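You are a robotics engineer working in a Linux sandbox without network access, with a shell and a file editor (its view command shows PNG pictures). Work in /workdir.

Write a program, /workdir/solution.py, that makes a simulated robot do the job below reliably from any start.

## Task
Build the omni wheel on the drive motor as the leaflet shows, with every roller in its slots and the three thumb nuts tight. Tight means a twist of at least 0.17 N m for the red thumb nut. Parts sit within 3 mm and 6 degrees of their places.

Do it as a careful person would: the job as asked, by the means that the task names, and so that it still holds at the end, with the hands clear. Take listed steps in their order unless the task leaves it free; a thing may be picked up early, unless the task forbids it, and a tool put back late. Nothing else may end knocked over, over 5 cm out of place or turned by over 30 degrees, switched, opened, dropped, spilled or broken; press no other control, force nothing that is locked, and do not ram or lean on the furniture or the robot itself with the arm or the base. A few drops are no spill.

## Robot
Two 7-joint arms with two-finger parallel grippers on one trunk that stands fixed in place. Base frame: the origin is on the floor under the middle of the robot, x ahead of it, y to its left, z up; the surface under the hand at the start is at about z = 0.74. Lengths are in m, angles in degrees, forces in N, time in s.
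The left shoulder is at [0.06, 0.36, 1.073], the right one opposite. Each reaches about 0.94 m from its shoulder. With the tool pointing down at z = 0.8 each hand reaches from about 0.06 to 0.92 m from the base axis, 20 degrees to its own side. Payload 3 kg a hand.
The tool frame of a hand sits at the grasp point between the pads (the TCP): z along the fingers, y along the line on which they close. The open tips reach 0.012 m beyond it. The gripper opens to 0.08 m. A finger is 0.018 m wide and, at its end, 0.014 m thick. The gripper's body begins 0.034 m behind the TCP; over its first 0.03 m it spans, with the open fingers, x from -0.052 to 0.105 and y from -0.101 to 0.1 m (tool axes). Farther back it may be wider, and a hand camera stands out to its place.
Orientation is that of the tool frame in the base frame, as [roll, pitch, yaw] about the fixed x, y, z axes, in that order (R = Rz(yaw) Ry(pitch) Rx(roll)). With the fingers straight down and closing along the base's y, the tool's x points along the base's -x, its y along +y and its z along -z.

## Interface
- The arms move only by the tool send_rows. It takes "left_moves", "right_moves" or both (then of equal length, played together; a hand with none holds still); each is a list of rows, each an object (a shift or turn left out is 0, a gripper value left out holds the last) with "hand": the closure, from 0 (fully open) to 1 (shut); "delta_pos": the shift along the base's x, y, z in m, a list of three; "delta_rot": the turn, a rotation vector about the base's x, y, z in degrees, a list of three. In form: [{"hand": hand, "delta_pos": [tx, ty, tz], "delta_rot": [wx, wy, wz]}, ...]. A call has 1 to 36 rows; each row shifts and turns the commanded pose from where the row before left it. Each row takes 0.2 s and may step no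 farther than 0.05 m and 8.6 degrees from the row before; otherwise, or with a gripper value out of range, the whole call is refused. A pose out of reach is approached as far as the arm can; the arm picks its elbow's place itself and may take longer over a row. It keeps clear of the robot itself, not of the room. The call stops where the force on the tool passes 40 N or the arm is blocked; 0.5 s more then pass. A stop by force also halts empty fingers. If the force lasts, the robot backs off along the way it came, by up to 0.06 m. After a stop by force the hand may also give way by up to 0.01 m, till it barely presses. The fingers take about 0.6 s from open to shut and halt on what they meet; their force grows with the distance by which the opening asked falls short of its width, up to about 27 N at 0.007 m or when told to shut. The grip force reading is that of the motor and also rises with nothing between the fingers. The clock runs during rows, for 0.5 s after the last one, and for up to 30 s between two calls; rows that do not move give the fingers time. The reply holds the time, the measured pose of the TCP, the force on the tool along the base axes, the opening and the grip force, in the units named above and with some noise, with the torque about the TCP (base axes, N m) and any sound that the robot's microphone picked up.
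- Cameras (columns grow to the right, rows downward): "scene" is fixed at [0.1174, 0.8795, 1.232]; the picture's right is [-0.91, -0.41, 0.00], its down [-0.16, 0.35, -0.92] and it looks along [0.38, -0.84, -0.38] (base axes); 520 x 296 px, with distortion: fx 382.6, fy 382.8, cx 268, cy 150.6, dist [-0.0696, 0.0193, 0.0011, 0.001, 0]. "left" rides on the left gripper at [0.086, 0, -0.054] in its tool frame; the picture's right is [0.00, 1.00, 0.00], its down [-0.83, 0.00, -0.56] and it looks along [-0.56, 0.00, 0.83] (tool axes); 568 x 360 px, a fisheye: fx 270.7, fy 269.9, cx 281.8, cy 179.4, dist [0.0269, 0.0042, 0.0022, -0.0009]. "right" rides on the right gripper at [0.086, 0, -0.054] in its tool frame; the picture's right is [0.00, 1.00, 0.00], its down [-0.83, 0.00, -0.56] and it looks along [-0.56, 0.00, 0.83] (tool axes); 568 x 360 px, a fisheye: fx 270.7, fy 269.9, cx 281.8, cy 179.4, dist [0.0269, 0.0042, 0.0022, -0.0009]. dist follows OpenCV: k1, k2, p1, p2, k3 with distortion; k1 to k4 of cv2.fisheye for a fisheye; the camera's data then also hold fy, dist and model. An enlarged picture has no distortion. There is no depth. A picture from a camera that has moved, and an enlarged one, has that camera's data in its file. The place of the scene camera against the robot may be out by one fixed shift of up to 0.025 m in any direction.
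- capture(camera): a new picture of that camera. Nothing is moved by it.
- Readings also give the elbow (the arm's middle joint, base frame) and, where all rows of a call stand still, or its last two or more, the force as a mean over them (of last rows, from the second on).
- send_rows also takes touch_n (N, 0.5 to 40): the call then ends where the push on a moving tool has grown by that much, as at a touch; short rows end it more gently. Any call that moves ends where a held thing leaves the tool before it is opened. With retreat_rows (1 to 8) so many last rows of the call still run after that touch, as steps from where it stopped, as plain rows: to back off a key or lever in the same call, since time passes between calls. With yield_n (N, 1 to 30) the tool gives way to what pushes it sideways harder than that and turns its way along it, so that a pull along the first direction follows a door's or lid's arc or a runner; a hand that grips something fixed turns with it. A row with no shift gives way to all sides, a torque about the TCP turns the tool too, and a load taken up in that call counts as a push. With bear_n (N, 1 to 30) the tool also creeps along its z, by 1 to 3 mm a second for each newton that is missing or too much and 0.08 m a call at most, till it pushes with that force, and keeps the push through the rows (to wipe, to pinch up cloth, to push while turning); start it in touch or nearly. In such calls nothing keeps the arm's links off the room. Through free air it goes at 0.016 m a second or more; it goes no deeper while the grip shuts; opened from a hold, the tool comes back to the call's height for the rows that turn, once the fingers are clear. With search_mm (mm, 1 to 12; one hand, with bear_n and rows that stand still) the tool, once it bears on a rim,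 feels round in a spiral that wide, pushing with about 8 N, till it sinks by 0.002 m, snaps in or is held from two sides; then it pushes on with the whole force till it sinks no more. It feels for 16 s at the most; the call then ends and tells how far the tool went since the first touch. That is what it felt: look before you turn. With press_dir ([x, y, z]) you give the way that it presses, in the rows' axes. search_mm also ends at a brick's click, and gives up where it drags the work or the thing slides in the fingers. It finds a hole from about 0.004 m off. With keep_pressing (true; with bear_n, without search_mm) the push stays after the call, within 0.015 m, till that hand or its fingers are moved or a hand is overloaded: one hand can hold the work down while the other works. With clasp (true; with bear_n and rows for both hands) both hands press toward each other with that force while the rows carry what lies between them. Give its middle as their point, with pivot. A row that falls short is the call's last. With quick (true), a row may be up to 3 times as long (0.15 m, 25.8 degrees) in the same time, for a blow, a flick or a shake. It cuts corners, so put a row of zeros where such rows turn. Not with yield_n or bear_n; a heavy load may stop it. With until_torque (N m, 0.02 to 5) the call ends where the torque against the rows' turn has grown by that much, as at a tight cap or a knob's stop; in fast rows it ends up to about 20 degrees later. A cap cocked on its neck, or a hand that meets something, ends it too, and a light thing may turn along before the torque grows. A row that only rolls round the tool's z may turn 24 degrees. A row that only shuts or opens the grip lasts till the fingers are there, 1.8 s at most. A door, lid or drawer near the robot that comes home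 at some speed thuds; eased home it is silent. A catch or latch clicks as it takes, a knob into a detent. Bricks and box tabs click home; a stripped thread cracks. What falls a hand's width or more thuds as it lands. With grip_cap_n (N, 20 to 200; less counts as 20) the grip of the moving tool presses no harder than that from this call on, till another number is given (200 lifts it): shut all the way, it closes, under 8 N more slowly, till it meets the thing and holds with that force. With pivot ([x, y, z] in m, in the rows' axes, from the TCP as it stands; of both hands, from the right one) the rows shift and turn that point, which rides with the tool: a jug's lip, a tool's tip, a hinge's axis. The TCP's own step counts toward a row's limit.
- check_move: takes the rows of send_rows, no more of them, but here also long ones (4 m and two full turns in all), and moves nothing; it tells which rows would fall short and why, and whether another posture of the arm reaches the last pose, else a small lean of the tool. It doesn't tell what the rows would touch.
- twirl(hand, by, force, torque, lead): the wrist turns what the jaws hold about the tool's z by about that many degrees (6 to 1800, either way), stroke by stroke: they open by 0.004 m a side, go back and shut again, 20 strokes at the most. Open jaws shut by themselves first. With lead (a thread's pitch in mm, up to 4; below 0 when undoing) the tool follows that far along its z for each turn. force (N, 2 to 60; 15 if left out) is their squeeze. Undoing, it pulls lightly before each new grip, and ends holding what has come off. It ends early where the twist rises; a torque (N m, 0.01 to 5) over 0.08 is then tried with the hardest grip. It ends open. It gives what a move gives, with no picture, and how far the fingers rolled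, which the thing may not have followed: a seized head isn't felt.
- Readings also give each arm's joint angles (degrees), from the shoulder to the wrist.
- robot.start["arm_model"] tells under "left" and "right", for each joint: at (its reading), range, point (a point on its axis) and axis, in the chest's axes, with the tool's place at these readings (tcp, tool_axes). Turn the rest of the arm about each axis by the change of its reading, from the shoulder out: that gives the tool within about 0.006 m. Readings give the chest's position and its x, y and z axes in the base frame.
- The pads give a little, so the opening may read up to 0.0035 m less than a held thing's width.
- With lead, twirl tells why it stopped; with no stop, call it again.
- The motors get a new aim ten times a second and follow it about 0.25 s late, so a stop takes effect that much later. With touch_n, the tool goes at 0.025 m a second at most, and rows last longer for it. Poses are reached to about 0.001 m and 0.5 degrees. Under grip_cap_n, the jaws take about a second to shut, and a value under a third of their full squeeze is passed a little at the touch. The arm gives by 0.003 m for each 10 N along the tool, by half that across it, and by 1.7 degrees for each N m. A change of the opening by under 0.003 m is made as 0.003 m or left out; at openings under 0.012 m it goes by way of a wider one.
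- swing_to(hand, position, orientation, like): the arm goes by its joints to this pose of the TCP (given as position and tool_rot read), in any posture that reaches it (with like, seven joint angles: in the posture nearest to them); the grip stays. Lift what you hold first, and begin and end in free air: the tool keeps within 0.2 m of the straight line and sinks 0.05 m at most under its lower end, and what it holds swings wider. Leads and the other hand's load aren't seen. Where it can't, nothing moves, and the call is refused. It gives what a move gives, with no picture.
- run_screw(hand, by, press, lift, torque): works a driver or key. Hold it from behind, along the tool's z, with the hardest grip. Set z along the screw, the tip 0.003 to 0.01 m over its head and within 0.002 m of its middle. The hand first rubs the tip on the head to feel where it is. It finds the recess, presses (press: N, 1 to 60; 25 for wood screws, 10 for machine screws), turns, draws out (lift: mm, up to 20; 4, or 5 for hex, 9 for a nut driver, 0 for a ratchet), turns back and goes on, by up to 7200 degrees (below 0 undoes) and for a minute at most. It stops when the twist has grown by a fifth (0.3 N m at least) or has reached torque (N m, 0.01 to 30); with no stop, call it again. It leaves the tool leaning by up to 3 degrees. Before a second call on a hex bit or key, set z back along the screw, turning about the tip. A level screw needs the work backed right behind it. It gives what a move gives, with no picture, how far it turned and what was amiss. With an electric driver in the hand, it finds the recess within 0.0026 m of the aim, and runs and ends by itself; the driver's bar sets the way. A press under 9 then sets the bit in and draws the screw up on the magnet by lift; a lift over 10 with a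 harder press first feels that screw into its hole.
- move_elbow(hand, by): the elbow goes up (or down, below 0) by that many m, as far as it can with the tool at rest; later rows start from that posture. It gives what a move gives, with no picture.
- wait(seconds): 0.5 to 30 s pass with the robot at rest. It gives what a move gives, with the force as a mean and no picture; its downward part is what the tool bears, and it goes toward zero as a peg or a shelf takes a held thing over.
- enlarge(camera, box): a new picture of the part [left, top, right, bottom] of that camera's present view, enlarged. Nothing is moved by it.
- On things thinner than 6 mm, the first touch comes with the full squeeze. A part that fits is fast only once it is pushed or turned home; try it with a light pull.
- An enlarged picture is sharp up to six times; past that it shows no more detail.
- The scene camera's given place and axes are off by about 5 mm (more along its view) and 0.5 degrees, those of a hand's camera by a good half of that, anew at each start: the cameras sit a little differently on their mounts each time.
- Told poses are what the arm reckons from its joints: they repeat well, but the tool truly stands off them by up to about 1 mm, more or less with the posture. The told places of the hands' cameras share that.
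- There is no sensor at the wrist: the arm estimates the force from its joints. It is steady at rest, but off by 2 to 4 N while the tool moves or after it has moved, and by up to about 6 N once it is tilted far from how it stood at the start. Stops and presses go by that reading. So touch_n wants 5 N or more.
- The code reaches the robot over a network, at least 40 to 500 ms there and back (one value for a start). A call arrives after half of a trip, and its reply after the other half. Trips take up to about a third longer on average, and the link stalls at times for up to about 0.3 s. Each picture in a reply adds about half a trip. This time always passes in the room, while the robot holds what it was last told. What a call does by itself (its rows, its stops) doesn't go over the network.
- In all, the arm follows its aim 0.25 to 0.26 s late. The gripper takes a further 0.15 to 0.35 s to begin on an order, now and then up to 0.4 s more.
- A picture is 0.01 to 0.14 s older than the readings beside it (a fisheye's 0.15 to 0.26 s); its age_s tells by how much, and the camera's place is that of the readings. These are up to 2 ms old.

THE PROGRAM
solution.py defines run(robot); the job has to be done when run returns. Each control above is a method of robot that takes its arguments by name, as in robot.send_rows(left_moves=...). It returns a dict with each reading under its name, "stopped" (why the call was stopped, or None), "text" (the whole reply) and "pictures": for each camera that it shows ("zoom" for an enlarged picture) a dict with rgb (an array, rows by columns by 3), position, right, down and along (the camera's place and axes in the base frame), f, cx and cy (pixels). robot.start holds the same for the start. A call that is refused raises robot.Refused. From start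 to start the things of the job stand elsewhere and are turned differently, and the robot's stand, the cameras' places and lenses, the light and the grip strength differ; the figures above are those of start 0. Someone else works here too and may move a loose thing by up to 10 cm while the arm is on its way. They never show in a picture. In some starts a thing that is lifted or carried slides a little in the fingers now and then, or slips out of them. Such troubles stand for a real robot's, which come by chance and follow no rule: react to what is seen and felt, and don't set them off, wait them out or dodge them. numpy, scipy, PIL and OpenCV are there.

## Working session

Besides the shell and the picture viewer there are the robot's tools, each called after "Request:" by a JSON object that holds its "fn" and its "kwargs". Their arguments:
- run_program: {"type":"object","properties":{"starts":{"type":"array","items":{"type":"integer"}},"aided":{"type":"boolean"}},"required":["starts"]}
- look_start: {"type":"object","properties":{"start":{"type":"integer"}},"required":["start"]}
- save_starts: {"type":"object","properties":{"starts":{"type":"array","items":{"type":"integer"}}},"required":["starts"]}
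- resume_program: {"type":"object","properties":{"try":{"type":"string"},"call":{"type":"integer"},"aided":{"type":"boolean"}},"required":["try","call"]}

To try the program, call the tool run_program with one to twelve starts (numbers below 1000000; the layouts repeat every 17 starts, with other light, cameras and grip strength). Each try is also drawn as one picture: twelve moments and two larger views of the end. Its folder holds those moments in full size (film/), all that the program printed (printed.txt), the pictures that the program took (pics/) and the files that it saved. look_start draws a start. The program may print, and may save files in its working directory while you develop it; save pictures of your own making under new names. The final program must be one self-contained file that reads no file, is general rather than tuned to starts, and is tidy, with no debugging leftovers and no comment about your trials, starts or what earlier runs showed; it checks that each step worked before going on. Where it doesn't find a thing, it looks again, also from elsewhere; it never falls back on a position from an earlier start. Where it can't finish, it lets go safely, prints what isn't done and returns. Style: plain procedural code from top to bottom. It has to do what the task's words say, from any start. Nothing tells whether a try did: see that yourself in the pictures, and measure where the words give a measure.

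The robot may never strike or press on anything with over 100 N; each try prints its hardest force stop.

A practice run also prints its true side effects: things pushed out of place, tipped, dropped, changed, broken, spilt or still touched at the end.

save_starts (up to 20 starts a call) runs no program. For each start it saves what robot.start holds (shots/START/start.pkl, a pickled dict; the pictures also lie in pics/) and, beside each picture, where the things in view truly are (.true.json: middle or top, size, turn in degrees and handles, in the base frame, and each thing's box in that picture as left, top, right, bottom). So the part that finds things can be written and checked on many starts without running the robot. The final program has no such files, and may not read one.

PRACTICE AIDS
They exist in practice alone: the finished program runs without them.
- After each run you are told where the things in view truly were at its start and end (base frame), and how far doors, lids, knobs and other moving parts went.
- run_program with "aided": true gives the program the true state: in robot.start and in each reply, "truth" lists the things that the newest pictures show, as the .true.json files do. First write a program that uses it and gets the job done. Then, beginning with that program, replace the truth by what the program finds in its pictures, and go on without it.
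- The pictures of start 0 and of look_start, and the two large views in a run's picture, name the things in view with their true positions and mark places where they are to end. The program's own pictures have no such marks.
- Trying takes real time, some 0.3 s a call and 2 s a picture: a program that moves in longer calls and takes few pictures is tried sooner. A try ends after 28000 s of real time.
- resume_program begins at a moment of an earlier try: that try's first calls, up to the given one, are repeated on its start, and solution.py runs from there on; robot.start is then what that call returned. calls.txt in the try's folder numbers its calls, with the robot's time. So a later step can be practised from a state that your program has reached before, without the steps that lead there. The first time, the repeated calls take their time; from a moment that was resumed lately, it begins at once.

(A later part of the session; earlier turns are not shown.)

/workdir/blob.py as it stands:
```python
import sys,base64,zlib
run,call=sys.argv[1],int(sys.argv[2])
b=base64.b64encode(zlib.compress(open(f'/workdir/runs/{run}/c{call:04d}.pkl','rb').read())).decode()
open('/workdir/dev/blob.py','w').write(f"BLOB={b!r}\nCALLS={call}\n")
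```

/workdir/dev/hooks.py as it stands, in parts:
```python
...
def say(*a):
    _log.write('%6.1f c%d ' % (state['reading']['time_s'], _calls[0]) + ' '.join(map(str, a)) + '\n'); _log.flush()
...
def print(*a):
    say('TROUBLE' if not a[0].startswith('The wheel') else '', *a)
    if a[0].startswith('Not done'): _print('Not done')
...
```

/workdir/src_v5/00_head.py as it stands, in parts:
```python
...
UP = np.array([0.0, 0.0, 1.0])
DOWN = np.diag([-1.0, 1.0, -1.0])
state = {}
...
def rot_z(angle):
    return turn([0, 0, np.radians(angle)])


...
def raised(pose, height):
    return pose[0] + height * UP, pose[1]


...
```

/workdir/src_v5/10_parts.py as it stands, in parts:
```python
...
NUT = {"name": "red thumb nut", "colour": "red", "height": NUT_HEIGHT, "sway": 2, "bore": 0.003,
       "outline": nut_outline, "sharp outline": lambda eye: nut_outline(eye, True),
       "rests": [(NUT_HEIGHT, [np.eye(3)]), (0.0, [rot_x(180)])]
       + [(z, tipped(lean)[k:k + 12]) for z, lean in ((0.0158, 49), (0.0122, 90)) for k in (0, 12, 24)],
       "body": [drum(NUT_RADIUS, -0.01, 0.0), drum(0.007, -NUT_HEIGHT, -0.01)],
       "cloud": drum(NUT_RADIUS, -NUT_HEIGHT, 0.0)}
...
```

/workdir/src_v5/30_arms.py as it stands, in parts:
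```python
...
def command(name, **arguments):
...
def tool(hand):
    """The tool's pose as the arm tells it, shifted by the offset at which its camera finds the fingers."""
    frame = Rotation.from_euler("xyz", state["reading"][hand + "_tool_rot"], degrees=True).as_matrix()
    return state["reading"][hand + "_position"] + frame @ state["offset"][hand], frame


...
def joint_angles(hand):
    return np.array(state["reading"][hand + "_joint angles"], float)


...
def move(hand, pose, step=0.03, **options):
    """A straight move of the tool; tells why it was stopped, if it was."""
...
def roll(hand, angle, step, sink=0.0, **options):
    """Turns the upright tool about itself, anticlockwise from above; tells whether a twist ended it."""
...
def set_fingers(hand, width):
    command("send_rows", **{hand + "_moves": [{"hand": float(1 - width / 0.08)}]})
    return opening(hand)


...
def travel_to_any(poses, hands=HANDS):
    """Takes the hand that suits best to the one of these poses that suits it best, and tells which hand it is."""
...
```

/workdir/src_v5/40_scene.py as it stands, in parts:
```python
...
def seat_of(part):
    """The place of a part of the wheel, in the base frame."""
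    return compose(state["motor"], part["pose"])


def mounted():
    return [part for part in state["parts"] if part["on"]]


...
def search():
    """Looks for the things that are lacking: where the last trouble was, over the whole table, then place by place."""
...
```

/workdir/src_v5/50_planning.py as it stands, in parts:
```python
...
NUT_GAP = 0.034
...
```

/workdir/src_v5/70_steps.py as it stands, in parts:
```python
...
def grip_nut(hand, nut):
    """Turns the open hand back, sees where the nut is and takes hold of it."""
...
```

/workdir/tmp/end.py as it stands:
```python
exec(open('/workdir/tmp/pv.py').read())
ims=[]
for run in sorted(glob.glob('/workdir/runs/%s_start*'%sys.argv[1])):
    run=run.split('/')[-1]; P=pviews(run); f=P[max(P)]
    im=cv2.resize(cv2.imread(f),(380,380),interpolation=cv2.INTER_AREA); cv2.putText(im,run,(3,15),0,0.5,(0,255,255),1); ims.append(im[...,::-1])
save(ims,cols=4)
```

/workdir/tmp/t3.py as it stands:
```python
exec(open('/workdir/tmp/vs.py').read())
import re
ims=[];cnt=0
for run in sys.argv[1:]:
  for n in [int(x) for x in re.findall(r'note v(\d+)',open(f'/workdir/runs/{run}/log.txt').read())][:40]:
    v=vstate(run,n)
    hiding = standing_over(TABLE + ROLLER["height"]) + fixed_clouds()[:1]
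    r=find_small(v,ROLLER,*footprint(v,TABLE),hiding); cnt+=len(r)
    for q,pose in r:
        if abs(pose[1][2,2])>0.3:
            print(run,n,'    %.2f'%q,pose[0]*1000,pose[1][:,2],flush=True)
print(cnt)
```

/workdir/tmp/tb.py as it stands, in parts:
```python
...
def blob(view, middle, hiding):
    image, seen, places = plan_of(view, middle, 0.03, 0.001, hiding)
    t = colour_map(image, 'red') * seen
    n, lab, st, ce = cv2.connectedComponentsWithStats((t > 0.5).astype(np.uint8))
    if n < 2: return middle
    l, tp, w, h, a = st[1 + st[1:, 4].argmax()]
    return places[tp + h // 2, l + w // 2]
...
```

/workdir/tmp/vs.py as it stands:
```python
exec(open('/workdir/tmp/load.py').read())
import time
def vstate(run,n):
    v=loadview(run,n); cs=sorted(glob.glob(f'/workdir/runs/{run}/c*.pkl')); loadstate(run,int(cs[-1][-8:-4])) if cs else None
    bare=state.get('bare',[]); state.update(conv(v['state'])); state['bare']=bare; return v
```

```bash
cd /workdir; cat > tmp/tw.py <<'E'
import sys,glob,re
for d in sorted(glob.glob('runs/%s_start*'%sys.argv[1])):
    L=open(d+'/log.txt').read().split('\n')
    print('==',d)
    seq=None; out=[]
    for l in L:
        if 'TIGHTEN' in l:
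            seq=[]; out.append(seq)
        m=re.search(r"roll (-\d+) \{'until_torque': ([\d.]+)\} (\w+) turned (-?\d+)",l)
        if m and seq is not None:
            seq.append(('S' if m[3]=='STOP' else 'f')+m[4]+('' if m[1]=='-42' else ';'))
    for s in out: print('   ',' '.join(s))
    print([l for l in open(d+'/printed.txt').read().split('\n') if 'twist after' in l])
E
python3 tmp/tw.py 034; sed -n 128,140p runs/034_start146/log.txt | cut -c1-200;  sed -n 140,150p runs/034_start146/log.txt | cut -c1-200
```

```text
== runs/034_start125
    f39 f131; f39 f130; S13 f131; S15 f131;
    f39 f129; f39 f130; f38 S83; S14 f130; S12 S33;
    S22 f131; S16 f131;
    S15 f129; S16 f130;
    f40 f131; f39 f132; f38 S81; S9 f131; S10 f131;
    S12 f131; S10 f132;
['twist after 2, 4, 6 degrees; height: [([-0.02, -0.01, -0.03], 15.3), ([0.11, 0.06, 0.07], 15.1), ([0.08, 0.07, 0.04], 15.4)]']
== runs/034_start129
    f40 f132; f40 f132; f40 S109; S3 f132; S5 f131;
    f40 f134; f40 f134; f41 S100; S1 S28; S3 S90;
    S15 S31; S20 S29;
    S4 S40; S4 S5;
    f39 f130; f40 f131; f39 f130; S11 f130; S12 S30;
    f39 f130; f39 S8; f39 S69; S20 f129; S6 S127;
['twist after 2, 4, 6 degrees; height: [([0.09, 0.16, 0.14], 15.3), ([0.09, 0.09, 0.21], 15.5), ([0.16, 0.14, 0.31], 15.1)]']
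== runs/034_start131
    f42 f139; f42 f139; f42 f138; f41 f139; S14 f138; S16 f138;
    f41 f138; f42 f140; f42 f138; S39 f138; S16 f138;
    S24 f138; S21 f139;
    S23 f138; S22 f139;
    S20 f140; f42 f139; f42 f140; f42 f140; S2 f140; S2 f140;
    S2 f140; S2 f140;
['twist after 2, 4, 6 degrees; height: [([0.11, 0.08, 0.06], 14.6), ([0.04, 0.06, 0.11], 15.0), ([0.15, 0.25, 0.2], 15.1)]']
== runs/034_start132
    f42 f140; f42 f140; f42 S84; S6 S95; S8 f140;
    S29 f141; S6 f140;
    S7 f140; f41 f140; f41 f140; S12 f140; S10 f139;
    S16 f140; f42 f140; S12 f139; S30 f140;
    f42 f139; f42 f140; f42 f139; f42 f139; S15 f139; f41 f139; S20 f139; f41 f139; S3 f139; f42 f139; f41 f139; f42 f140; S1 f139; S0 f140;
    S0 f139; S3 f139;
['twist after 2, 4, 6 degrees; height: [([0.03, -0.02, -0.07], 15.2), ([-0.02, 0.08, 0.03], 15.4), ([0.09, 0.11, 0.1], 15.2)]']
== runs/034_start134
    f40 f136; f40 f135; f40 S64; S2 S5; S10 S3;
    f40 f136; f40 f134; f41 f136; f40 S109; S4 S5; S6 S5;
    S2 S19; S0 S23;
    S14 S3; S12 S2;
    f42 f138; f42 f138; f41 f138; f41 S115; S6 S4; S2 S7;
    S12 S3; S5 S8;
['twist after 2, 4, 6 degrees; height: [([0.24, 0.36, 0.2], 15.1), ([0.32, 0.32, 0.22], 15.1), ([0.15, 0.09, 0.1], 15.1)]']
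== runs/034_start142
    f38 f129; f39 f129; S13 f128; f39 f128; S1 f128; S11 f128;
    f40 f131; f39 f131; f39 f131; f39 f131; S39 f132; S14 S30;
    S20 f130; f38 f130; f39 f130; S14 f131; S13 f131;
    f39 f129; f39 f129; f39 f128; S7 f130; S18 f130;
    S30 f129; f38 f129; S18 f130; f38 S18; f39 f128; S20 f130; S22 f130;
    S6 f131; S18 f132;
['twist after 2, 4, 6 degrees; height: [([-0.1, -0.12, -0.14], 15.4), ([0.1, 0.28, 0.21], 15.2), ([0.09, 0.15, 0.06], 15.5)]']
== runs/034_start146
    f40 f134; f40 f134; f40 f134; f40 S85; S14 f132; S22 S119;
    f38 f128; f39 f128; f39 f128; f38 f128; S17 S5; S2 S63;
    S1 S2; S6 S3;
    S1 S25; S28 S2;
    f40 f130; S13 f130; f40 f129; f40 S116; S1 S27; S7 f130;
    S9 S3; S1 S26;
['twist after 2, 4, 6 degrees; height: [([0.31, 0.31, 0.28], 14.7), ([0.16, 0.29, 0.22], 15.0), ([0.21, 0.09, 0.04], 14.9)]']
== runs/034_start148
    f42 f138; f41 f139; f41 S99; S1 S28; S0 f138;
    f42 f139; f41 f139; f41 S93; S16 S6; S1 S22;
    S2 S4; S4 S92;
    S1 f139; S25 f139;
    f42 f141; f42 f140; f42 S98; S1 S61; S1 f140;
    S0 S31; S2 f141;
['twist after 2, 4, 6 degrees; height: [([0.07, 0.19, 0.34], 15.2), ([0.28, 0.29, 0.13], 15.1), ([0.18, 0.19, 0.0], 15.1)]']
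== runs/034_start149
    f42 f140; f42 f140; f42 f140; S6 S140; S1 f139;
    f42 f140; f42 f140; f42 S89; S12 f140; S11 f139;
    S23 S3; S0 S27;
    S17 f139; S13 S3;
    f42 f139; f42 f139; f41 S104; S1 f140; S3 f139;
    S2 f139; S4 f139;
['twist after 2, 4, 6 degrees; height: [([0.21, 0.23, 0.22], 15.3), ([0.02, -0.04, 0.03], 15.3), ([0.09, 0.27, 0.32], 15.5)]']
== runs/034_start151
    f40 f136; f41 f136; f40 f135; f40 S56; S5 S44; S1 S23;
    f41 f135; f40 f135; f40 f135; f41 S85; S1 S22; S0 S3;
    S0 S5; S1 S28;
    S1 S7; S5 S8;
    f42 f138; f41 f138; f42 f139; f41 S100; S1 S27; S1 S4;
    S4 S4; S4 S2;
['twist after 2, 4, 6 degrees; height: [([0.29, 0.02, 0.03], 14.8), ([0.25, 0.22, 0.19], 15.0), ([0.0, 0.13, 0.3], 15.1)]']
 508.1 c322   fit v66 orange star plate q=0.98 [ 0.1 -0.4  0.3] mm [0. 0. 0.] deg
 511.1 c323   feel  [ 0.3  0.1 -0.3] mm [-0.1 -0.2 -0.4] deg F [2.6, 1.3, 0.0]
 515.9 c327   shut 0.0694 40.0 [1.5, 2.0, -0.5]
 522.6 c332   fit v67 orange star plate q=0.93 [-0.3 -0.1 -1.8] mm [-0.9 -1.5  0.1] deg
 525.8 c335   fit v68 orange star plate q=0.93 [-0. -0. -0.] mm [-0. -0. -0.] deg
 528.3 c336   feel  [ 0.6  0.5 -0.1] mm [0.1 0.1 0.1] deg F [2.8, 0.7, -2.8]
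 534.9 c340   feel  [ 0.1 -0.5  2.8] mm [ 0.5  0.6 -0.1] deg F [1.3, -0.9, 3.1]
 534.9 c340 WIGGLE
 536.4 c341   ! send_rows stopped in row 4 (right hand): the force on the tool passed its limit at 40 N (the readings are from after the stop); the commanded pose is now the measured one | stops so fa
 537.4 c342   ! send_rows  | stops so far: 1, the hardest at 40 N
 537.4 c342   feel  [-0.1 -0.3 -0.1] mm [ 0.1 -0.1  0. ] deg F [0.2, 0.3, -4.4]
 537.4 c342   lowered load-seat [-0.1 -0.3 -0.1] mm [ 0.1 -0.1  0. ] deg held [0.4 0.1 1.2] mm [ 0.  -1.7 -0. ] deg
 539.0 c343   ! send_rows  | stops so far: 1, the hardest at 40 N
 539.0 c343   ! send_rows  | stops so far: 1, the hardest at 40 N
 540.4 c344   ! send_rows  | stops so far: 1, the hardest at 40 N
 541.7 c345   ! send_rows  | stops so far: 1, the hardest at 40 N
 543.0 c346   ! wait  | stops so far: 1, the hardest at 40 N
 543.0 c347   fit v69 orange star plate q=1.00 [-0.2  0.1 -0.9] mm [0.1 0.1 0.1] deg
 543.0 c347 PICK blue roller right cost 2.47 [ 300.  -165.   752.5] d 294 lean 18 yaw 50 w 0.038 [ 40.  14.   0. 158.  -7.  26.  -3.]
 546.9 c348   ! swing_to  | stops so far: 1, the hardest at 40 N
 548.2 c349   ! send_rows  | stops so far: 1, the hardest at 40 N
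 549.5 c350   ! wait  | stops so far: 1, the hardest at 40 N
 549.5 c351   fit v70 blue roller q=0.99 [ 1.3 -0.5 -0.8] mm [0.1 0.2 0.2] deg
 552.0 c352   ! send_rows  | stops so far: 1, the hardest at 40 N
```

```bash
cd /workdir; ls -t dev | head -40; grep -l twirl dev/* runs/*/calls.txt 2>/dev/null | head; for d in runs/034_start*; do echo $d $(grep -B1 "nut z" $d/log.txt | grep shut | tail -1 | awk '{print $5}') $(grep -E "roll -42" $d/log.txt | head -1 | awk '{print $2}') $(grep -E "roll -42.*STOP" $d/log.txt | head -1 | awk '{print $2}'); done; grep -n "NUT" src/00_head.py src/10_parts.py | head -20
```

```text
torque.py
calonly.py
hooks.py
two.py
blob.py
stress2.py
stress.py
drop2.py
stop.py
drop.py
t3.py
t2.py
t1.py
c1.py
p4.py
p3.py
p2.py
kin.py
p1.py
base.py
dev/t3.py
runs/013_start1/calls.txt
runs/017_start1/calls.txt
runs/018_start1/calls.txt
runs/034_start125 28.5 c917 c933
runs/034_start129 32.2 c694 c718
runs/034_start131 28.1 c722 c754
runs/034_start132 22.0 c768 c792
runs/034_start134 41.6 c734 c758
runs/034_start142 19.8 c742 c758
runs/034_start146 39.8 c704 c736
runs/034_start148 40.0 c758 c782
runs/034_start149 36.9 c770 c794
runs/034_start151 41.4 c736 c768
src/10_parts.py:20:NUT_RADIUS = 0.0125
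src/10_parts.py:21:NUT_HEIGHT = 0.016
src/10_parts.py:140:    head, above = lathe(NUT_HEAD, eye, 0.001), eye[2] / np.linalg.norm(eye)
src/10_parts.py:144:        return stacked([head, lathe(NUT_BOSS, eye, 0.001)])
src/10_parts.py:145:    return stacked([head, rim(0.0068, -NUT_HEIGHT, 44), rim(0.0042, -NUT_HEIGHT, 28, outward=-1.0)])
src/10_parts.py:164:NUT_HEAD = [(0, -0.01), (0.0116, -0.01), (0.0122, -0.009), (0.0122, -0.001), (0.0115, 0.0), (0, 0.0)]
src/10_parts.py:165:NUT_BOSS = [(0, -NUT_HEIGHT), (0.0066, -NUT_HEIGHT), (0.007, 0.0004 - NUT_HEIGHT), (0.007, -0.0105)]
src/10_parts.py:166:NUT = {"name": "red thumb nut", "colour": "red", "height": NUT_HEIGHT, "sway": 2, "bore": 0.003,
src/10_parts.py:168:       "rests": [(NUT_HEIGHT, [np.eye(3)]), (0.0, [rot_x(180)])]
src/10_parts.py:170:       "body": [drum(NUT_RADIUS, -0.01, 0.0), drum(0.007, -NUT_HEIGHT, -0.01)],
src/10_parts.py:171:       "cloud": drum(NUT_RADIUS, -NUT_HEIGHT, 0.0)}
```

```bash
cd /workdir; cat mk.sh; cat dev/hooks.py | head -120; ls shots | head -3; python3 - <<'E'
import json,glob
f=sorted(glob.glob('/workdir/shots/0/pics/*.true.json'))[0]
t=json.load(open(f))
for x in (t if isinstance(t,list) else t.get('things',t)):
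    if 'nut' in json.dumps(x): print(x); break
E
```

```text
#!/bin/sh
cd /workdir; cat src/*.py "$@" > solution.py; python3 -m py_compile solution.py && rm -rf __pycache__ && wc -l solution.py


import pickle as _pk, os as _os, base64 as _b64, zlib as _z, time as _t
np.set_printoptions(precision=1, suppress=True, linewidth=200)
_n = [0]; _calls = [0]; _log = open('log.txt', 'w')
def say(*a):
    _log.write('%6.1f c%d ' % (state['reading']['time_s'], _calls[0]) + ' '.join(map(str, a)) + '\n'); _log.flush()
_print = print
def print(*a):
    say('TROUBLE' if not a[0].startswith('The wheel') else '', *a)
    if a[0].startswith('Not done'): _print('Not done')
def _wrap(name):
    def deco(f):
        old = globals()[name]
        globals()[name] = lambda *a, **k: f(old, *a, **k)
    return deco
def _rel(p, q):
    return '%s mm %s deg' % ((p[0] - q[0]) * 1000, Rotation.from_matrix(p[1] @ q[1].T).as_rotvec(degrees=True))
@_wrap('enlarged')
def _(old, hand, points):
    v = old(hand, points); _calls[0] += 1
    d = dict(v); d['image'] = np.clip(np.round(v['image']), 0, 255).astype(np.uint8); d['side'] = hand; d['time'] = state['reading']['time_s']
    d['opening'] = opening(hand); d['mount'] = state['mount'][hand]; d['points'] = np.asarray(points); d['state'] = _snap(False)
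    d['image'] = cv2.imencode('.jpg', d['image'], [cv2.IMWRITE_JPEG_QUALITY, 97, cv2.IMWRITE_JPEG_SAMPLING_FACTOR, cv2.IMWRITE_JPEG_SAMPLING_FACTOR_444])[1]
    d['hand'] = []
    _pk.dump(d, open('v%03d.pkl' % _n[0], 'wb')); v['n'] = _n[0]; _n[0] += 1
    return v
@_wrap('command')
def _(old, name, **k):
    r = old(name, **k)
    _calls[0] += 1
    extra = ' / '.join(l for l in r['text'].split('\n') if not l.startswith(('left', 'right', 'chest', 'time_s', 'stopped')))
    if (r['stopped'] and 'until_torque' not in k and 'touch_n' not in k) or extra.strip() or (r['stopped'] and 'touch_n' in k and 'changed by' not in r['stopped']):
        say('  !', name, (r['stopped'] or '')[:200], '|', extra[:200])
    return r
@_wrap('fit_closely')
def _(old, view, shape, guess, *a, **k):
    p, q = old(view, shape, guess, *a, **k)
    say('  fit v%s %s q=%.2f' % (view.get('n'), shape.get('name'), q), _rel(p, guess))
    _pk.dump((shape.get('name'), guess, p, q), open('f%03d.pkl' % view.get('n'), 'ab'))
    return p, q
@_wrap('take_note')
def _(old, view):
    old(view)
    say('note v%d' % view['n'], 'lacking', [(s['colour'], lacking(s)) for s in SHAPES if lacking(s)], 'loose', len(state['things']))
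@_wrap('feel')
def _(old, hand, pose, *a, **k):
    r = old(hand, pose, *a, **k); say('  feel', 'TOUCH' if r else '', _rel(tool(hand), pose), 'F', state['reading'][hand + '_wrist_force']); return r
@_wrap('set_fingers')
def _(old, hand, w):
    r = old(hand, w)
    if w == 0: say('  shut', r, state['reading'][hand + '_gripper_force'], state['reading'][hand + '_wrist_force'])
    return r
@_wrap('pick')
def _(old, c):
    g = tool_at(c['pose'], c['way']['held'])
    say('PICK' if c['tries'] > 0 else 'PICK-ASIDE', c['thing']['shape']['name'], c['hand'], 'cost %.2f' % c['cost'], c['pose'][0] * 1000, 'd %.0f' % (1000 * apart(c['pose'][0], state['motor'][0])), 'lean %.0f yaw %.0f' % (lean_of(g[1][:, 2]), heading(-g[1][:, 0])), 'w', c['way']['width'], postures(c['hand'], [g])[0][0].round())
    return old(c)
@_wrap('lower')
def _(old, hand, seat, entry):
    try: old(hand, seat, entry)
    finally: l = state['load'][hand]; say('  lowered', 'load-seat', _rel(compose(tool(hand), l['held']), seat), 'held', _rel(l['held'], l['way']['held']))
@_wrap('roll')
def _(old, hand, angle, *a, **k):
    q = joint_angles(hand)[6]; r = old(hand, angle, *a, **k)
    if k: say('  roll', angle, k, 'STOP' if r else 'free', 'turned %.0f' % abs(joint_angles(hand)[6] - q))
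    return r
@_wrap('grip_nut')
def _(old, hand, nut):
    old(hand, nut); say('  nut z %.1f' % (1000 * nut['pose'][0][2]), hand, joint_angles(hand).round())
@_wrap('calibrate')
def _(old, h):
    old(h); say('CAL', h, state['offset'][h] * 1000, _rel(state['mount'][h], MOUNT), state['motor'][0] * 1000, '%.1f' % heading(state['motor'][1][:, 0]))
for _name in ('wiggle', 'press_home', 'check_wheel', 'seat_plate', 'tighten', 'set_aside', 'search', 'withdraw'):
    def _f(old, *a, _name=_name, **k):
        say(_name.upper()); return old(*a, **k)
    _wrap(_name)(_f)
@_wrap('advance')
def _(old):
    _pk.dump(_snap(), open('c%04d.pkl' % _calls[0], 'wb'))
    r = old()
    if r: say('DONE', state['motor'][0] * 1000, '%.1f' % heading(state['motor'][1][:, 0]))
    return r
@_wrap('run')
def _(old, robot):
    try:
        if 'BLOB' in globals(): restore(robot, BLOB, CALLS); build(); withdraw()
        else: old(robot)
    except Exception:
        import traceback; say('CRASH', traceback.format_exc()); _print('crash')
_SH = {s['name']: s for s in SHAPES}
def _conv(x, to):
    if isinstance(x, dict):
        if to and x.get('name') in _SH and 'outline' in x: return '@' + x['name']
        return {k: _conv(v, to) for k, v in x.items()}
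    if isinstance(x, list): return [_conv(v, to) for v in x]
    if not to and isinstance(x, str) and x.startswith('@'): return _SH[x[1:]]
    return x
def _snap(full=True):
    s = _conv({k: v for k, v in state.items() if k not in ('robot', 'reading') and (full or k != 'bare')}, True)
    if full:
        st = state['robot'].start
        s['_start'] = {k: st[k] for k in ('arm_model', 'chest position', 'chest axes')}
        s['_start']['pictures'] = {h: dict(st['pictures'][h], rgb=np.zeros(st['pictures'][h]['rgb'].shape[:2] + (0,))) for h in HANDS}
        s['_reading'] = {k: v for k, v in state['reading'].items() if k not in ('pictures', 'truth')}
    return s
def restore(robot, blob, calls):
    s = _conv(_pk.loads(_z.decompress(_b64.b64decode(blob))), False); s.pop('_reading')
    reading = dict(robot.start); robot.start.update(s.pop('_start')); _calls[0] = calls
    state.update(s, robot=robot, reading=reading); state.setdefault('idle', 0)
    command('wait', seconds=0.5)

@_wrap('solve_mount')
def _(old, *a):
    r = old(*a); say('  solve q %.2f' % r[3]); return r
0
1
10
```

```bash
cd /workdir; cat dev/t3.py | tail -40; for r in 013 017 018; do echo == $r; grep -i -E "twirl|twist" runs/${r}_start1/printed.txt | cut -c1-330 | head -12; done; cat dev/blob.py | head -20 | cut -c1-200; ls tmp/*.py
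```

```text
def run(robot):
    try: run2(robot)
    except Exception:
        import traceback; say(traceback.format_exc()); print('crash')
def roll(a,n=None): 
    n=n or int(np.ceil(abs(a)/23.9)); return [{'delta_rot':[0,0,a/n]}]*n
h='left'
def centre(q=20):
    command('send_rows',**{h+'_moves':[{'hand':1-0.034/0.08}]+roll(q-joint_angles(h)[6]+0.01)})
    v=look(h,around(NUT,(tool(h)[0],np.eye(3))))
    p,q=fit_closely(v,NUT,(placed(tool(h),[0,0,0.0005]),np.eye(3)),(0.003,0.003,1,8),0.003)
    say('nut at',placed(inverse(state['motor'][h]),p[0])*1000)
    move(h,(p[0],rot_z(heading(-tool(h)[1][:,0]))@DOWN))
def trial(tag,t,shut):
    centre(20)
    if shut: set_fingers(h,0.0)
    q=joint_angles(h)[6]; r=command('send_rows',**{h+'_moves':roll(-108,18)},until_torque=t)
    say('UNTIL',tag,t,'turned %.0f'%(q-joint_angles(h)[6]),bool(r['stopped']),r[h+'_torque'][2])
def run2(robot):
    restore(robot,BLOB,CALLS)
    for t in (0.2,0.2,0.25,0.3,0.4,0.6,0.2):
        centre(); r=command('twirl',hand=h,by=220,force=60,torque=t,lead=1.0); say('TWIRL',t,r[h+'_torque'][2])
    for t in (0.1,0.15,0.2,0.25,0.3,0.4):
        trial('open',t,0); trial('held',t,1)
    for k in range(4):
        centre(-120); set_fingers(h,0.0); command('send_rows',**{h+'_moves':roll(170)})
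    for t in (0.2,0.2,0.2,0.2,0.2):
        centre(); r=command('twirl',hand=h,by=220,force=60,torque=t,lead=1.0); say('TWIRL',t,r[h+'_torque'][2])
    centre()
== 013
== 017
== 018
BLOB='eJzVnXlYE1fbxtl3KVXcl+ZVa30VkF0Q5ERRoyKKUi1VEAMMBBoIhlDFrVrqgo1bjUsVccFdUOuOIkPVViuKCIiIyCouoGLdFyrfJDMPAtY6D+/VXv3yhzI55zfnWe57MpNMrszVW7VnrZbmMVvVW6kfKYuNUqjUf+pJqVCFStkuKjYyOs4mMFgmp2wiY6WKcL
CALLS=553
tmp/a.py
tmp/b.py
tmp/ba.py
tmp/bd.py
tmp/cal.py
tmp/clean_v1.py
tmp/clean_v4.py
tmp/clean_v5.py
tmp/col.py
tmp/common.py
tmp/cov.py
tmp/cov2.py
tmp/crop.py
tmp/det.py
tmp/det2.py
tmp/dims.py
tmp/dry.py
tmp/dry2.py
tmp/dry3.py
tmp/dry4.py
tmp/e1.py
tmp/e2.py
tmp/e3.py
tmp/e4.py
tmp/e5.py
tmp/e6.py
tmp/e7.py
tmp/ed.py
tmp/ef.py
tmp/end.py
tmp/fing.py
tmp/fo.py
tmp/fo2.py
tmp/fo3.py
tmp/fo4.py
tmp/fo5.py
tmp/fo6.py
tmp/fz.py
tmp/geo.py
tmp/insp.py
tmp/last.py
tmp/load.py
tmp/low.py
tmp/mock.py
tmp/mont.py
tmp/nutfit.py
tmp/ov.py
tmp/pc.py
tmp/plan_test.py
tmp/pv.py
tmp/r110.py
tmp/r110b.py
tmp/r110c.py
tmp/r110d.py
tmp/rd.py
tmp/rl.py
tmp/sh.py
tmp/sheet.py
tmp/slips.py
tmp/t1.py
tmp/t2.py
tmp/t3.py
tmp/t4.py
tmp/t5.py
tmp/tb.py
tmp/thumb.py
tmp/tw.py
tmp/vs.py
tmp/why.py
```

```bash
cd /workdir; for r in 013 017 018; do echo == $r; grep -i -E "twirl|UNTIL|twist" runs/${r}_start1/log.txt | cut -c1-260 | head -34; done; ls tmp/*blob* mkblob* 2>/dev/null; grep -l "b64encode" tmp/*.py *.py *.sh 2>/dev/null
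```

```text
== 013
 392.4 c230   ! twirl None | fingers rolled: 720.0 / strokes: 7
 392.4 c230 twirled dz -1.3999999999999568 0.0353 [ -15.    28.4   34.3  113.3  -19.6   45.7 -147. ] [0.0, -1.9, -1.7]
 464.3 c233   ! twirl None | fingers rolled: 720.0 / strokes: 7
 464.3 c233 twirled dz -5.099999999999993 0.0357 [ -39.7   48.2   64.7  110.3  -50.7   58.4 -179.8] [-0.5, 1.5, 0.8]
 513.6 c236   ! twirl None | fingers rolled: 720.0 / strokes: 5
 513.6 c236 twirled dz -7.099999999999995 0.0353 [ -29.9   37.3   51.5  111.9  -36.6   50.5 -187.7] [-0.7, -0.2, -0.1]
 579.9 c239   ! twirl the twist at the wrist rose to the torque asked for | fingers rolled: 623.0 / strokes: 6 / stopped: the twist at the wrist rose to the torque asked for
 579.9 c239 twirled dz -6.49999999999995 0.0357 [ -2.2  26.3  20.9 112.9 -10.8  44.6 -51.2] [0.7, 1.2, -0.4]
 684.4 c275   ! twirl None | fingers rolled: 1020.0 / strokes: 7
 684.4 c275 twirled dz -6.400000000000072 0.0367 [ 47.9  47.2  -9.5  75.   10.8  60.3 110.8] [-0.1, -1.6, 1.0]
 754.6 c278   ! twirl None | fingers rolled: 1070.0 / strokes: 7
 754.6 c278 twirled dz -10.299999999999976 0.0357 [ 46.   46.7  -6.7  76.2   8.4  58.6 102.2] [0.4, -1.4, 1.3]
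 817.5 c281   ! twirl None | fingers rolled: 529.0 / strokes: 7
 817.5 c281 twirled dz -10.800000000000033 0.0357 [  18.8   51.6   32.1   75.5  -26.2   61.1 -133.1] [0.1, -0.6, 0.2]
 884.9 c284   ! twirl None | fingers rolled: 634.0 / strokes: 8
 884.9 c284 twirled dz -11.099999999999998 0.0357 [  21.1   50.5   28.5   75.7  -22.3   60.4 -102.5] [0.0, -0.6, 0.3]
 946.4 c287   ! twirl None | fingers rolled: 940.0 / strokes: 6
 946.4 c287 twirled dz -10.800000000000033 0.0357 [ 46.3  46.3  -7.2  77.1   8.8  57.5 101.2] [-0.3, 0.1, 0.5]
== 017
 488.4 c317   ! twirl  | fingers rolled: -220.0 / strokes: 3
 488.4 c317 TWIRL 0.2 -0.18
 511.8 c322   ! twirl  | fingers rolled: -220.0 / strokes: 3
 511.8 c322 TWIRL 0.2 -0.09
 535.0 c327   ! twirl  | fingers rolled: -220.0 / strokes: 3
 535.0 c327 TWIRL 0.25 -0.08
 559.7 c332   ! twirl  | fingers rolled: -220.0 / strokes: 3
 559.7 c332 TWIRL 0.3 -0.17
 583.0 c337   ! twirl  | fingers rolled: -220.0 / strokes: 3
 583.0 c337 TWIRL 0.4 -0.04
 606.2 c342   ! twirl  | fingers rolled: -220.0 / strokes: 3
 606.2 c342 TWIRL 0.6 0.04
 629.1 c347   ! twirl  | fingers rolled: -220.0 / strokes: 3
 629.1 c347 TWIRL 0.2 -0.17
 634.1 c352 UNTIL open 0.1 turned 2 True -0.13
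 640.2 c358 UNTIL held 0.1 turned 8 True -0.02
 648.8 c363 UNTIL open 0.15 turned 100 False -0.04
 659.8 c369 UNTIL held 0.15 turned 78 True 0.01
 669.6 c374 UNTIL open 0.2 turned 100 False -0.03
 682.6 c380 UNTIL held 0.2 turned 100 False -0.16
 694.1 c385 UNTIL open 0.25 turned 100 False -0.08
 704.3 c391 UNTIL held 0.25 turned 100 False -0.24
 714.9 c396 UNTIL open 0.3 turned 100 False -0.18
 725.8 c402 UNTIL held 0.3 turned 100 False -0.22
 735.1 c407 UNTIL open 0.4 turned 100 False -0.2
 746.4 c413 UNTIL held 0.4 turned 100 False -0.14
 806.9 c442   ! twirl  | fingers rolled: -220.0 / strokes: 3
 806.9 c442 TWIRL 0.2 -0.16
 830.5 c447   ! twirl  | fingers rolled: -220.0 / strokes: 3
 830.5 c447 TWIRL 0.2 -0.13
 854.2 c452   ! twirl  | fingers rolled: -220.0 / strokes: 3
 854.2 c452 TWIRL 0.2 -0.05
 877.8 c457   ! twirl  | fingers rolled: -220.0 / strokes: 3
 877.8 c457 TWIRL 0.2 -0.1
== 018
 487.7 c317   ! twirl the twist at the wrist rose to the torque asked for | fingers rolled: 177.0 / strokes: 3
 487.7 c317 TWIRL 0.2 0.01
 503.2 c322   ! twirl  | fingers rolled: 220.0 / strokes: 2
 503.2 c322 TWIRL 0.2 -0.12
 518.9 c327   ! twirl  | fingers rolled: 220.0 / strokes: 2
 518.9 c327 TWIRL 0.25 -0.08
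 534.8 c332   ! twirl  | fingers rolled: 220.0 / strokes: 2
 534.8 c332 TWIRL 0.3 -0.18
 550.8 c337   ! twirl  | fingers rolled: 220.0 / strokes: 2
 550.8 c337 TWIRL 0.4 -0.03
 565.5 c342   ! twirl  | fingers rolled: 220.0 / strokes: 2
 565.5 c342 TWIRL 0.6 -0.13
 584.0 c347   ! twirl the twist at the wrist rose to the torque asked for | fingers rolled: 1.0 / strokes: 2
 584.0 c347 TWIRL 0.2 0.04
 589.6 c352 UNTIL open 0.1 turned 6 True -0.23
 597.2 c358 UNTIL held 0.1 turned 28 True 0.18
 607.5 c363 UNTIL open 0.15 turned 100 False -0.12
 615.0 c369 UNTIL held 0.15 turned 12 True -0.06
 623.5 c374 UNTIL open 0.2 turned 99 False -0.27
 631.2 c380 UNTIL held 0.2 turned 14 True 0.27
 641.3 c385 UNTIL open 0.25 turned 100 False -0.06
 649.4 c391 UNTIL held 0.25 turned 27 True -0.22
 658.5 c396 UNTIL open 0.3 turned 100 False -0.21
 665.8 c402 UNTIL held 0.3 turned 12 True -0.15
 674.0 c407 UNTIL open 0.4 turned 99 False -0.11
 684.2 c413 UNTIL held 0.4 turned 98 False 0.04
 733.2 c442   ! twirl  | fingers rolled: 220.0 / strokes: 2
 733.2 c442 TWIRL 0.2 -0.16
 747.9 c447   ! twirl  | fingers rolled: 220.0 / strokes: 2
 747.9 c447 TWIRL 0.2 -0.15
 770.4 c452   ! twirl the twist at the wrist rose to the torque asked for | fingers rolled: 41.0 / strokes: 2
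 770.4 c452 TWIRL 0.2 0.06
 786.8 c457   ! twirl the twist at the wrist rose to the torque asked for | fingers rolled: 1.0 / strokes: 2
 786.8 c457 TWIRL 0.2 -0.14
blob.py
```

```bash
cd /workdir; python3 - <<'E'
import json,glob
for f in sorted(glob.glob('/workdir/shots/0/pics/*.true.json')):
    t=json.load(open(f))
    print(f,type(t), (list(t)[:5] if isinstance(t,dict) else len(t)))
    s=json.dumps(t)
    i=s.find('nut')
    print(s[max(0,i-100):i+400])
E
grep -n -E "TIGHTEN|PICK red" runs/034_start142/log.txt; ls runs/034_start142/c07* runs/034_start142/c08*; sed -n 780,792p runs/034_start142/calls.txt | cut -c1-150; sed -n 100,144p src/30_arms.py
```

```text
/workdir/shots/0/pics/000_left.true.json <class 'dict'> ['time_s', 'things']
{"time_s": 0.0, "things": [{"name": "drive motor", "centre": [0.417, -0.052, 0.806], "size": [0.13, 0.13, 0.131], "yaw": 175.0, "tilt": 0, "foot_top_z": [0.74, 0.871], "box": [14, -130, 182, -7]}, {"name": "brass bush", "centre": [0.368, -0.184, 0.762], "size": [0.025, 0.025, 0.044], "yaw": 55.0, "tilt": 0, "foot_top_z": [0.74, 0.784]}, {"name": "grey star plate", "centre": [0.321, 0.15, 0.746], 
/workdir/shots/0/pics/000_right.true.json <class 'dict'> ['time_s', 'things']
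{"time_s": 0.0, "things": [{"name": "drive motor", "centre": [0.417, -0.052, 0.806], "size": [0.13, 0.13, 0.131], "yaw": 175.0, "tilt": 0, "foot_top_z": [0.74, 0.871], "box": [380, 14, 520, 135]}, {"name": "brass bush", "centre": [0.368, -0.184, 0.762], "size": [0.025, 0.025, 0.044], "yaw": 55.0, "tilt": 0, "foot_top_z": [0.74, 0.784], "box": [342, 19, 376, 45]}, {"name": "grey star plate", "cent
/workdir/shots/0/pics/000_scene.true.json <class 'dict'> ['time_s', 'things']
{"time_s": 0.0, "things": [{"name": "drive motor", "centre": [0.417, -0.052, 0.806], "size": [0.13, 0.13, 0.131], "yaw": 175.0, "tilt": 0, "foot_top_z": [0.74, 0.871], "box": [284, 132, 344, 194]}, {"name": "brass bush", "centre": [0.368, -0.184, 0.762], "size": [0.025, 0.025, 0.044], "yaw": 55.0, "tilt": 0, "foot_top_z": [0.74, 0.784], "box": [339, 151, 349, 167]}, {"name": "grey star plate", "c
268: 964.9 c639 PICK red thumb nut left cost 2.06 [326.6  31.4 756.9] d 216 lean 0 yaw 150 w 0.024 [  51.   23.    0.  149.    0.    8. -159.]
282:1018.1 c671 TIGHTEN
341:1194.2 c785 PICK red thumb nut right cost 2.80 [ 423.7 -460.1  757.1] d 453 lean 0 yaw -15 w 0.024 [-15.  20.   0. 157.   0.   3.  -1.]
353:1234.7 c812 TIGHTEN
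412:1413.2 c926 PICK red thumb nut right cost 2.89 [ 330.4 -317.3  757.8] d 362 lean 24 yaw 180 w 0.024 [   8.   15.    0.  159.    7.   30. -178.]
427:1456.6 c953 TIGHTEN
454:1531.2 c996 TIGHTEN
508:1695.1 c1102 TIGHTEN
545:1795.2 c1161 TIGHTEN
runs/034_start142/c0785.pkl
runs/034_start142/c0799.pkl
runs/034_start142/c0812.pkl
780 1184.4 s send_rows
781 1185.7 s send_rows
782 1187.1 s send_rows
783 1191.1 s send_rows
784 1192.4 s send_rows
785 1194.2 s send_rows
786 1198.3 s swing_to
787 1200.4 s swing_to
788 1202.0 s swing_to
789 1204.2 s swing_to
790 1205.2 s send_rows
791 1206.4 s wait
792 1206.7 s enlarge
def clearance(pose, width, cloud):
    """Least distance from the hand, and all that stands above it, to a cloud of points or to the table."""
    blocks = hand_blocks(width)
    heights = (pose[0][2] - TABLE + np.minimum(blocks[:, 0] * pose[1][2, 0], blocks[:, 1] * pose[1][2, 0])
               - blocks[:, 3] * abs(pose[1][2, 1]) + blocks[:, 4] * pose[1][2, 2])
    local = (cloud - pose[0]) @ pose[1]
    x, y, z = local[np.abs(local[:, :2]).max(1) < 0.15].T[:, :, None]
    gaps = np.stack([np.maximum(blocks[:, 0] - x, x - blocks[:, 1]),
                     np.maximum(blocks[:, 2] - np.abs(y), np.abs(y) - blocks[:, 3]), z - blocks[:, 4]])
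    distances = np.linalg.norm(np.maximum(gaps, 0), axis=0) + np.minimum(gaps.max(0), 0)
    return min(distances.min(initial=1.0), heights.min() + 0.003)


def move(hand, pose, step=0.03, **options):
    """A straight move of the tool; tells why it was stopped, if it was."""
    position, frame = tool(hand)
    shift, twist = pose[0] - position, Rotation.from_matrix(pose[1] @ frame.T).as_rotvec(degrees=True)
    count = int(np.clip(np.ceil(max(np.linalg.norm(shift) / step, np.linalg.norm(twist) / 6)), 1, 36))
    row = {"delta_pos": (shift / count).tolist(), "delta_rot": (twist / count).tolist()}
    return command("send_rows", **{hand + "_moves": [row] * count}, **options)["stopped"]


def feel(hand, pose, force=8.0):
    """A slow move that ends at a touch."""
    return move(hand, pose, 0.004, touch_n=force)


def settle(hand, pose):
    """Takes out what the joints' friction left of a move's error."""
    for _ in range(3):
        if np.linalg.norm(pose[0] - tool(hand)[0]) > 0.0004:
            move(hand, pose)


def wiggle(hand, centre, size):
    """Presses down lightly while circling and turning to and fro about a point, so that a part finds its way in."""
    start = tool(hand)
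    poses = [compose((centre - 0.002 * UP + size * direction(angle), rot_z(1200 * size * direction(2 * angle)[1])),
                     (start[0] - centre, start[1])) for angle in range(0, 361, 20)]
    poses = [start] + poses + [raised(start, -0.002)]
    rows = [{"delta_pos": (b[0] - a[0]).tolist(), "delta_rot": Rotation.from_matrix(b[1] @ a[1].T).as_rotvec(degrees=True).tolist()}
            for a, b in zip(poses, poses[1:])]
    command("send_rows", **{hand + "_moves": rows})
```

```bash
cd /workdir; python3 - <<'E'
import base64,zlib
b=base64.b64encode(zlib.compress(open('runs/034_start142/c0785.pkl','rb').read())).decode()
open('dev/blob.py','w').write('BLOB=%r\nCALLS=785\n'%b); print(len(b))
E
cat > dev/tq2.py <<'E'


def _truth(tag):
    t = state['reading'].get('truth')
    t = t['things'] if isinstance(t, dict) else t
    say('TRUTH', tag, [(x['yaw'], x['centre'][2]) for x in (t or []) if 'nut' in x['name'] and x['centre'][2] > 0.83])
def _stroke(hand, held, thr, angle=42, step=6):
    if held: command('send_rows', **{hand + '_moves': [{'hand': 1.0}]})
    q = joint_angles(hand)[6]; n = int(np.ceil(angle / step))
    r = command('send_rows', **{hand + '_moves': [{'delta_rot': (angle / n * tool(hand)[1][:, 2]).tolist()}] * n}, until_torque=thr)
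    t = abs(joint_angles(hand)[6] - q); tq = r[hand + '_torque'][2]
    if held: command('send_rows', **{hand + '_moves': [{'hand': float(1 - NUT_GAP / 0.08)}]})
    move(hand, _home[0])
    return ('S' if r['stopped'] else 'f') + '%.0f(%.2f)' % (t, tq)
_home = [None]
def _regrip(hand, nut, tag):
    set_fingers(hand, NUT_GAP); grip_nut(hand, nut); _truth(tag); _home[0] = tool(hand)
def build():
    nut = [p for p in mounted() if p['shape'] is NUT][0]
    hand = travel_to_any([(seat_of(nut)[0] + 0.045 * UP, rot_z(yaw) @ DOWN) for yaw in range(-180, 180, 30)])
    _regrip(hand, nut, 'start'); set_fingers(hand, NUT_GAP)
    say('rest', [command('wait', seconds=0.5)[hand + '_torque'][2] for _ in range(10)])
    for thr in (0.08, 0.11, 0.14, 0.17):
        say('OPEN', thr, *[_stroke(hand, 0, thr) for _ in range(6)])
    for thr in (0.17, 0.21, 0.25, 0.29, 0.33):
        say('HELD', thr, *[_stroke(hand, 1, thr) for _ in range(6)])
    _regrip(hand, nut, 'after slow')
    say('rest held', [command('wait', seconds=0.5)[hand + '_torque'][2] for _ in range(6)])
    roll(hand, -12, 6)
    say('rest loaded', [command('wait', seconds=0.5)[hand + '_torque'][2] for _ in range(10)])
    _regrip(hand, nut, 'after 12'); roll(hand, -190, 23.9)
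    _regrip(hand, nut, 'after fast')
    for dz in (-0.003, 0.003):
        set_fingers(hand, NUT_GAP); move(hand, raised(tool(hand), dz)); set_fingers(hand, 0.0); roll(hand, -140, 15)
        set_fingers(hand, NUT_GAP); move(hand, raised(tool(hand), -dz))
        _regrip(hand, nut, 'after dz %g' % dz)
    command('twirl', hand=hand, by=200, force=60, torque=0.3, lead=1.0)
    _regrip(hand, nut, 'after twirl')
    set_fingers(hand, NUT_GAP); move(hand, raised(tool(hand), 0.06), 0.012)
def withdraw(): pass
E
./mk.sh dev/hooks.py dev/blob.py dev/tq2.py
```

```text
6464
2044 solution.py
```

Request:
{"fn": "resume_program", "kwargs": {"try": "034_start142", "call": 785, "aided": true}}

```text
start 142: the program ran to its end; ended at 1609 s after 256 calls; force stops 0; side effects: none; picture: runs/035_start142/film.png
truly, at the start (base frame, m): drive motor middle [0.537, -0.02, 0.806], turned -80.0 degrees; brass bush middle [0.684, -0.016, 0.762], turned 161.0 degrees; grey star plate middle [0.371, 0.229, 0.746], turned 3.0 degrees; orange star plate middle [0.554, 0.182, 0.754], turned -103.0 degrees; white star plate middle [0.577, 0.414, 0.744], turned -137.0 degrees; clamp ring middle [0.354, -0.059, 0.743], turned -74.0 degrees; blue roller middle [0.312, -0.09, 0.755], turned -135.0 degrees; blue roller middle [0.383, 0.094, 0.752], turned 151.0 degrees; blue roller middle [0.666, -0.268, 0.752], turned 84.0 degrees; blue roller middle [0.396, -0.271, 0.752], turned 104.0 degrees; blue roller middle [0.423, -0.181, 0.752], turned 10.0 degrees; blue roller middle [0.397, -0.388, 0.752], turned 16.0 degrees; blue roller middle [0.304, -0.233, 0.752], turned -80.0 degrees; blue roller middle [0.407, -0.052, 0.754], turned 1.0 degrees; blue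 roller middle [0.571, -0.233, 0.758], turned 0.0 degrees; blue roller middle [0.353, -0.183, 0.752], turned 100.0 degrees
truly, at the end (base frame, m): drive motor middle [0.536, -0.021, 0.806], turned -82.0 degrees; brass bush middle [0.537, -0.022, 0.828], turned 157.0 degrees; grey star plate middle [0.537, -0.022, 0.812], turned -22.0 degrees; orange star plate middle [0.537, -0.022, 0.832], turned -142.0 degrees; white star plate middle [0.537, -0.022, 0.849], turned 158.0 degrees; clamp ring middle [0.536, -0.021, 0.857], turned -82.0 degrees; blue roller middle [0.575, -0.071, 0.842], turned -142.0 degrees; blue roller middle [0.488, -0.061, 0.814], turned 128.0 degrees; blue roller middle [0.586, 0.017, 0.814], turned 128.0 degrees; blue roller middle [0.599, -0.013, 0.842], turned 98.0 degrees; blue roller middle [0.528, 0.04, 0.814], turned 8.0 degrees; blue roller middle [0.513, -0.08, 0.842], turned 158.0 degrees; blue roller middle [0.546, -0.084, 0.814], turned 8.0 degrees; blue roller middle [0.475, -0.031, 0.842], turned 98.0 degrees; blue roller middle [0.479, 0.001, 0.814], turned -112.0 degrees; blue roller middle [0.595, -0.046, 0.814], turned 68.0 degrees
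```

```bash
cd /workdir; ./mk.sh; cmp solution.py tmp/clean_v5.py; grep -E "TRUTH|OPEN|HELD|rest|twirl|CRASH|Error" runs/035_start142/log.txt | cut -c1-230
```

```text
1887 solution.py
1206.3 c793 TRUTH start []
1220.0 c804 rest [-0.17, -0.19, -0.18, -0.19, -0.18, -0.19, -0.2, -0.21, -0.22, -0.2]
1240.0 c816 OPEN 0.08 S24(-0.18) S6(-0.32) S5(-0.14) f38(-0.19) S7(-0.01) f38(-0.15)
1265.9 c828 OPEN 0.11 f38(-0.34) f38(-0.18) S35(-0.11) f38(-0.29) f38(-0.25) S5(-0.22)
1290.3 c840 OPEN 0.14 S18(-0.18) f38(-0.36) f38(-0.16) S38(-0.03) f38(-0.23) S15(-0.12)
1317.0 c852 OPEN 0.17 f39(-0.08) f38(-0.35) f38(-0.24) f39(-0.18) f39(-0.27) f39(-0.29)
1352.9 c876 HELD 0.17 S6(-0.04) S38(-0.05) S9(-0.28) S7(-0.21) S37(-0.14) S5(-0.17)
1386.0 c900 HELD 0.21 S9(-0.10) S7(-0.21) f38(0.02) S6(-0.34) S9(-0.01) S7(-0.28)
1421.6 c924 HELD 0.25 S8(-0.19) f38(0.00) S9(-0.16) S8(-0.16) S37(-0.18) S8(-0.12)
1461.8 c948 HELD 0.29 S37(-0.22) S14(-0.13) f38(-0.07) f38(-0.08) S9(-0.05) S12(-0.39)
1504.5 c972 HELD 0.33 f38(0.02) S13(-0.38) f38(-0.13) f38(-0.02) f38(0.05) f39(0.05)
1510.5 c978 TRUTH after slow []
1517.9 c984 rest held [-0.22, -0.22, -0.17, -0.17, -0.17, -0.14]
1531.4 c995 rest loaded [-0.21, -0.31, -0.27, -0.32, -0.24, -0.28, -0.27, -0.27, -0.23, -0.35]
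1538.4 c1001 TRUTH after 12 []
1548.8 c1008 TRUTH after fast []
1564.9 c1020 TRUTH after dz -0.003 []
1580.8 c1032 TRUTH after dz 0.003 []
1597.7 c1033   ! twirl  | fingers rolled: 200.0 / strokes: 3
1605.9 c1039 TRUTH after twirl []
```

```bash
cd /workdir; cmp solution.py runs/033_start119/solution.py && echo "identical to the file of run 033"; head -c $(stat -c %s solution.py) runs/034_start125/solution.py | cmp - solution.py && echo "run 034 = this file + appended logging/probe"; grep -n -E "open\(|pickle|truth|import " solution.py; for d in runs/034_start*; do echo $d $(grep -c -E "TROUBLE.*(slipped|left the tool)" $d/log.txt) slips $(grep -c thud $d/log.txt) thuds $(grep -c "The wheel is built" $d/log.txt) done; done; grep -l -E "slipped|left the tool" runs/033_start*/printed.txt; python3 tmp/end.py 034 | tail -3
```

```text
identical to the file of run 033
run 034 = this file + appended logging/probe
7:import cv2
8:import numpy as np
9:from scipy.optimize import least_squares
10:from scipy.spatial.transform import Rotation
runs/034_start125 4 slips 1 thuds 1 done
runs/034_start129 0 slips 0 thuds 1 done
runs/034_start131 0 slips 0 thuds 1 done
runs/034_start132 0 slips 0 thuds 1 done
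runs/034_start134 0 slips 0 thuds 1 done
runs/034_start142 0 slips 0 thuds 1 done
runs/034_start146 2 slips 2 thuds 1 done
runs/034_start148 0 slips 0 thuds 1 done
runs/034_start149 2 slips 1 thuds 1 done
runs/034_start151 0 slips 0 thuds 1 done
runs/033_start120/printed.txt
runs/033_start135/printed.txt
```

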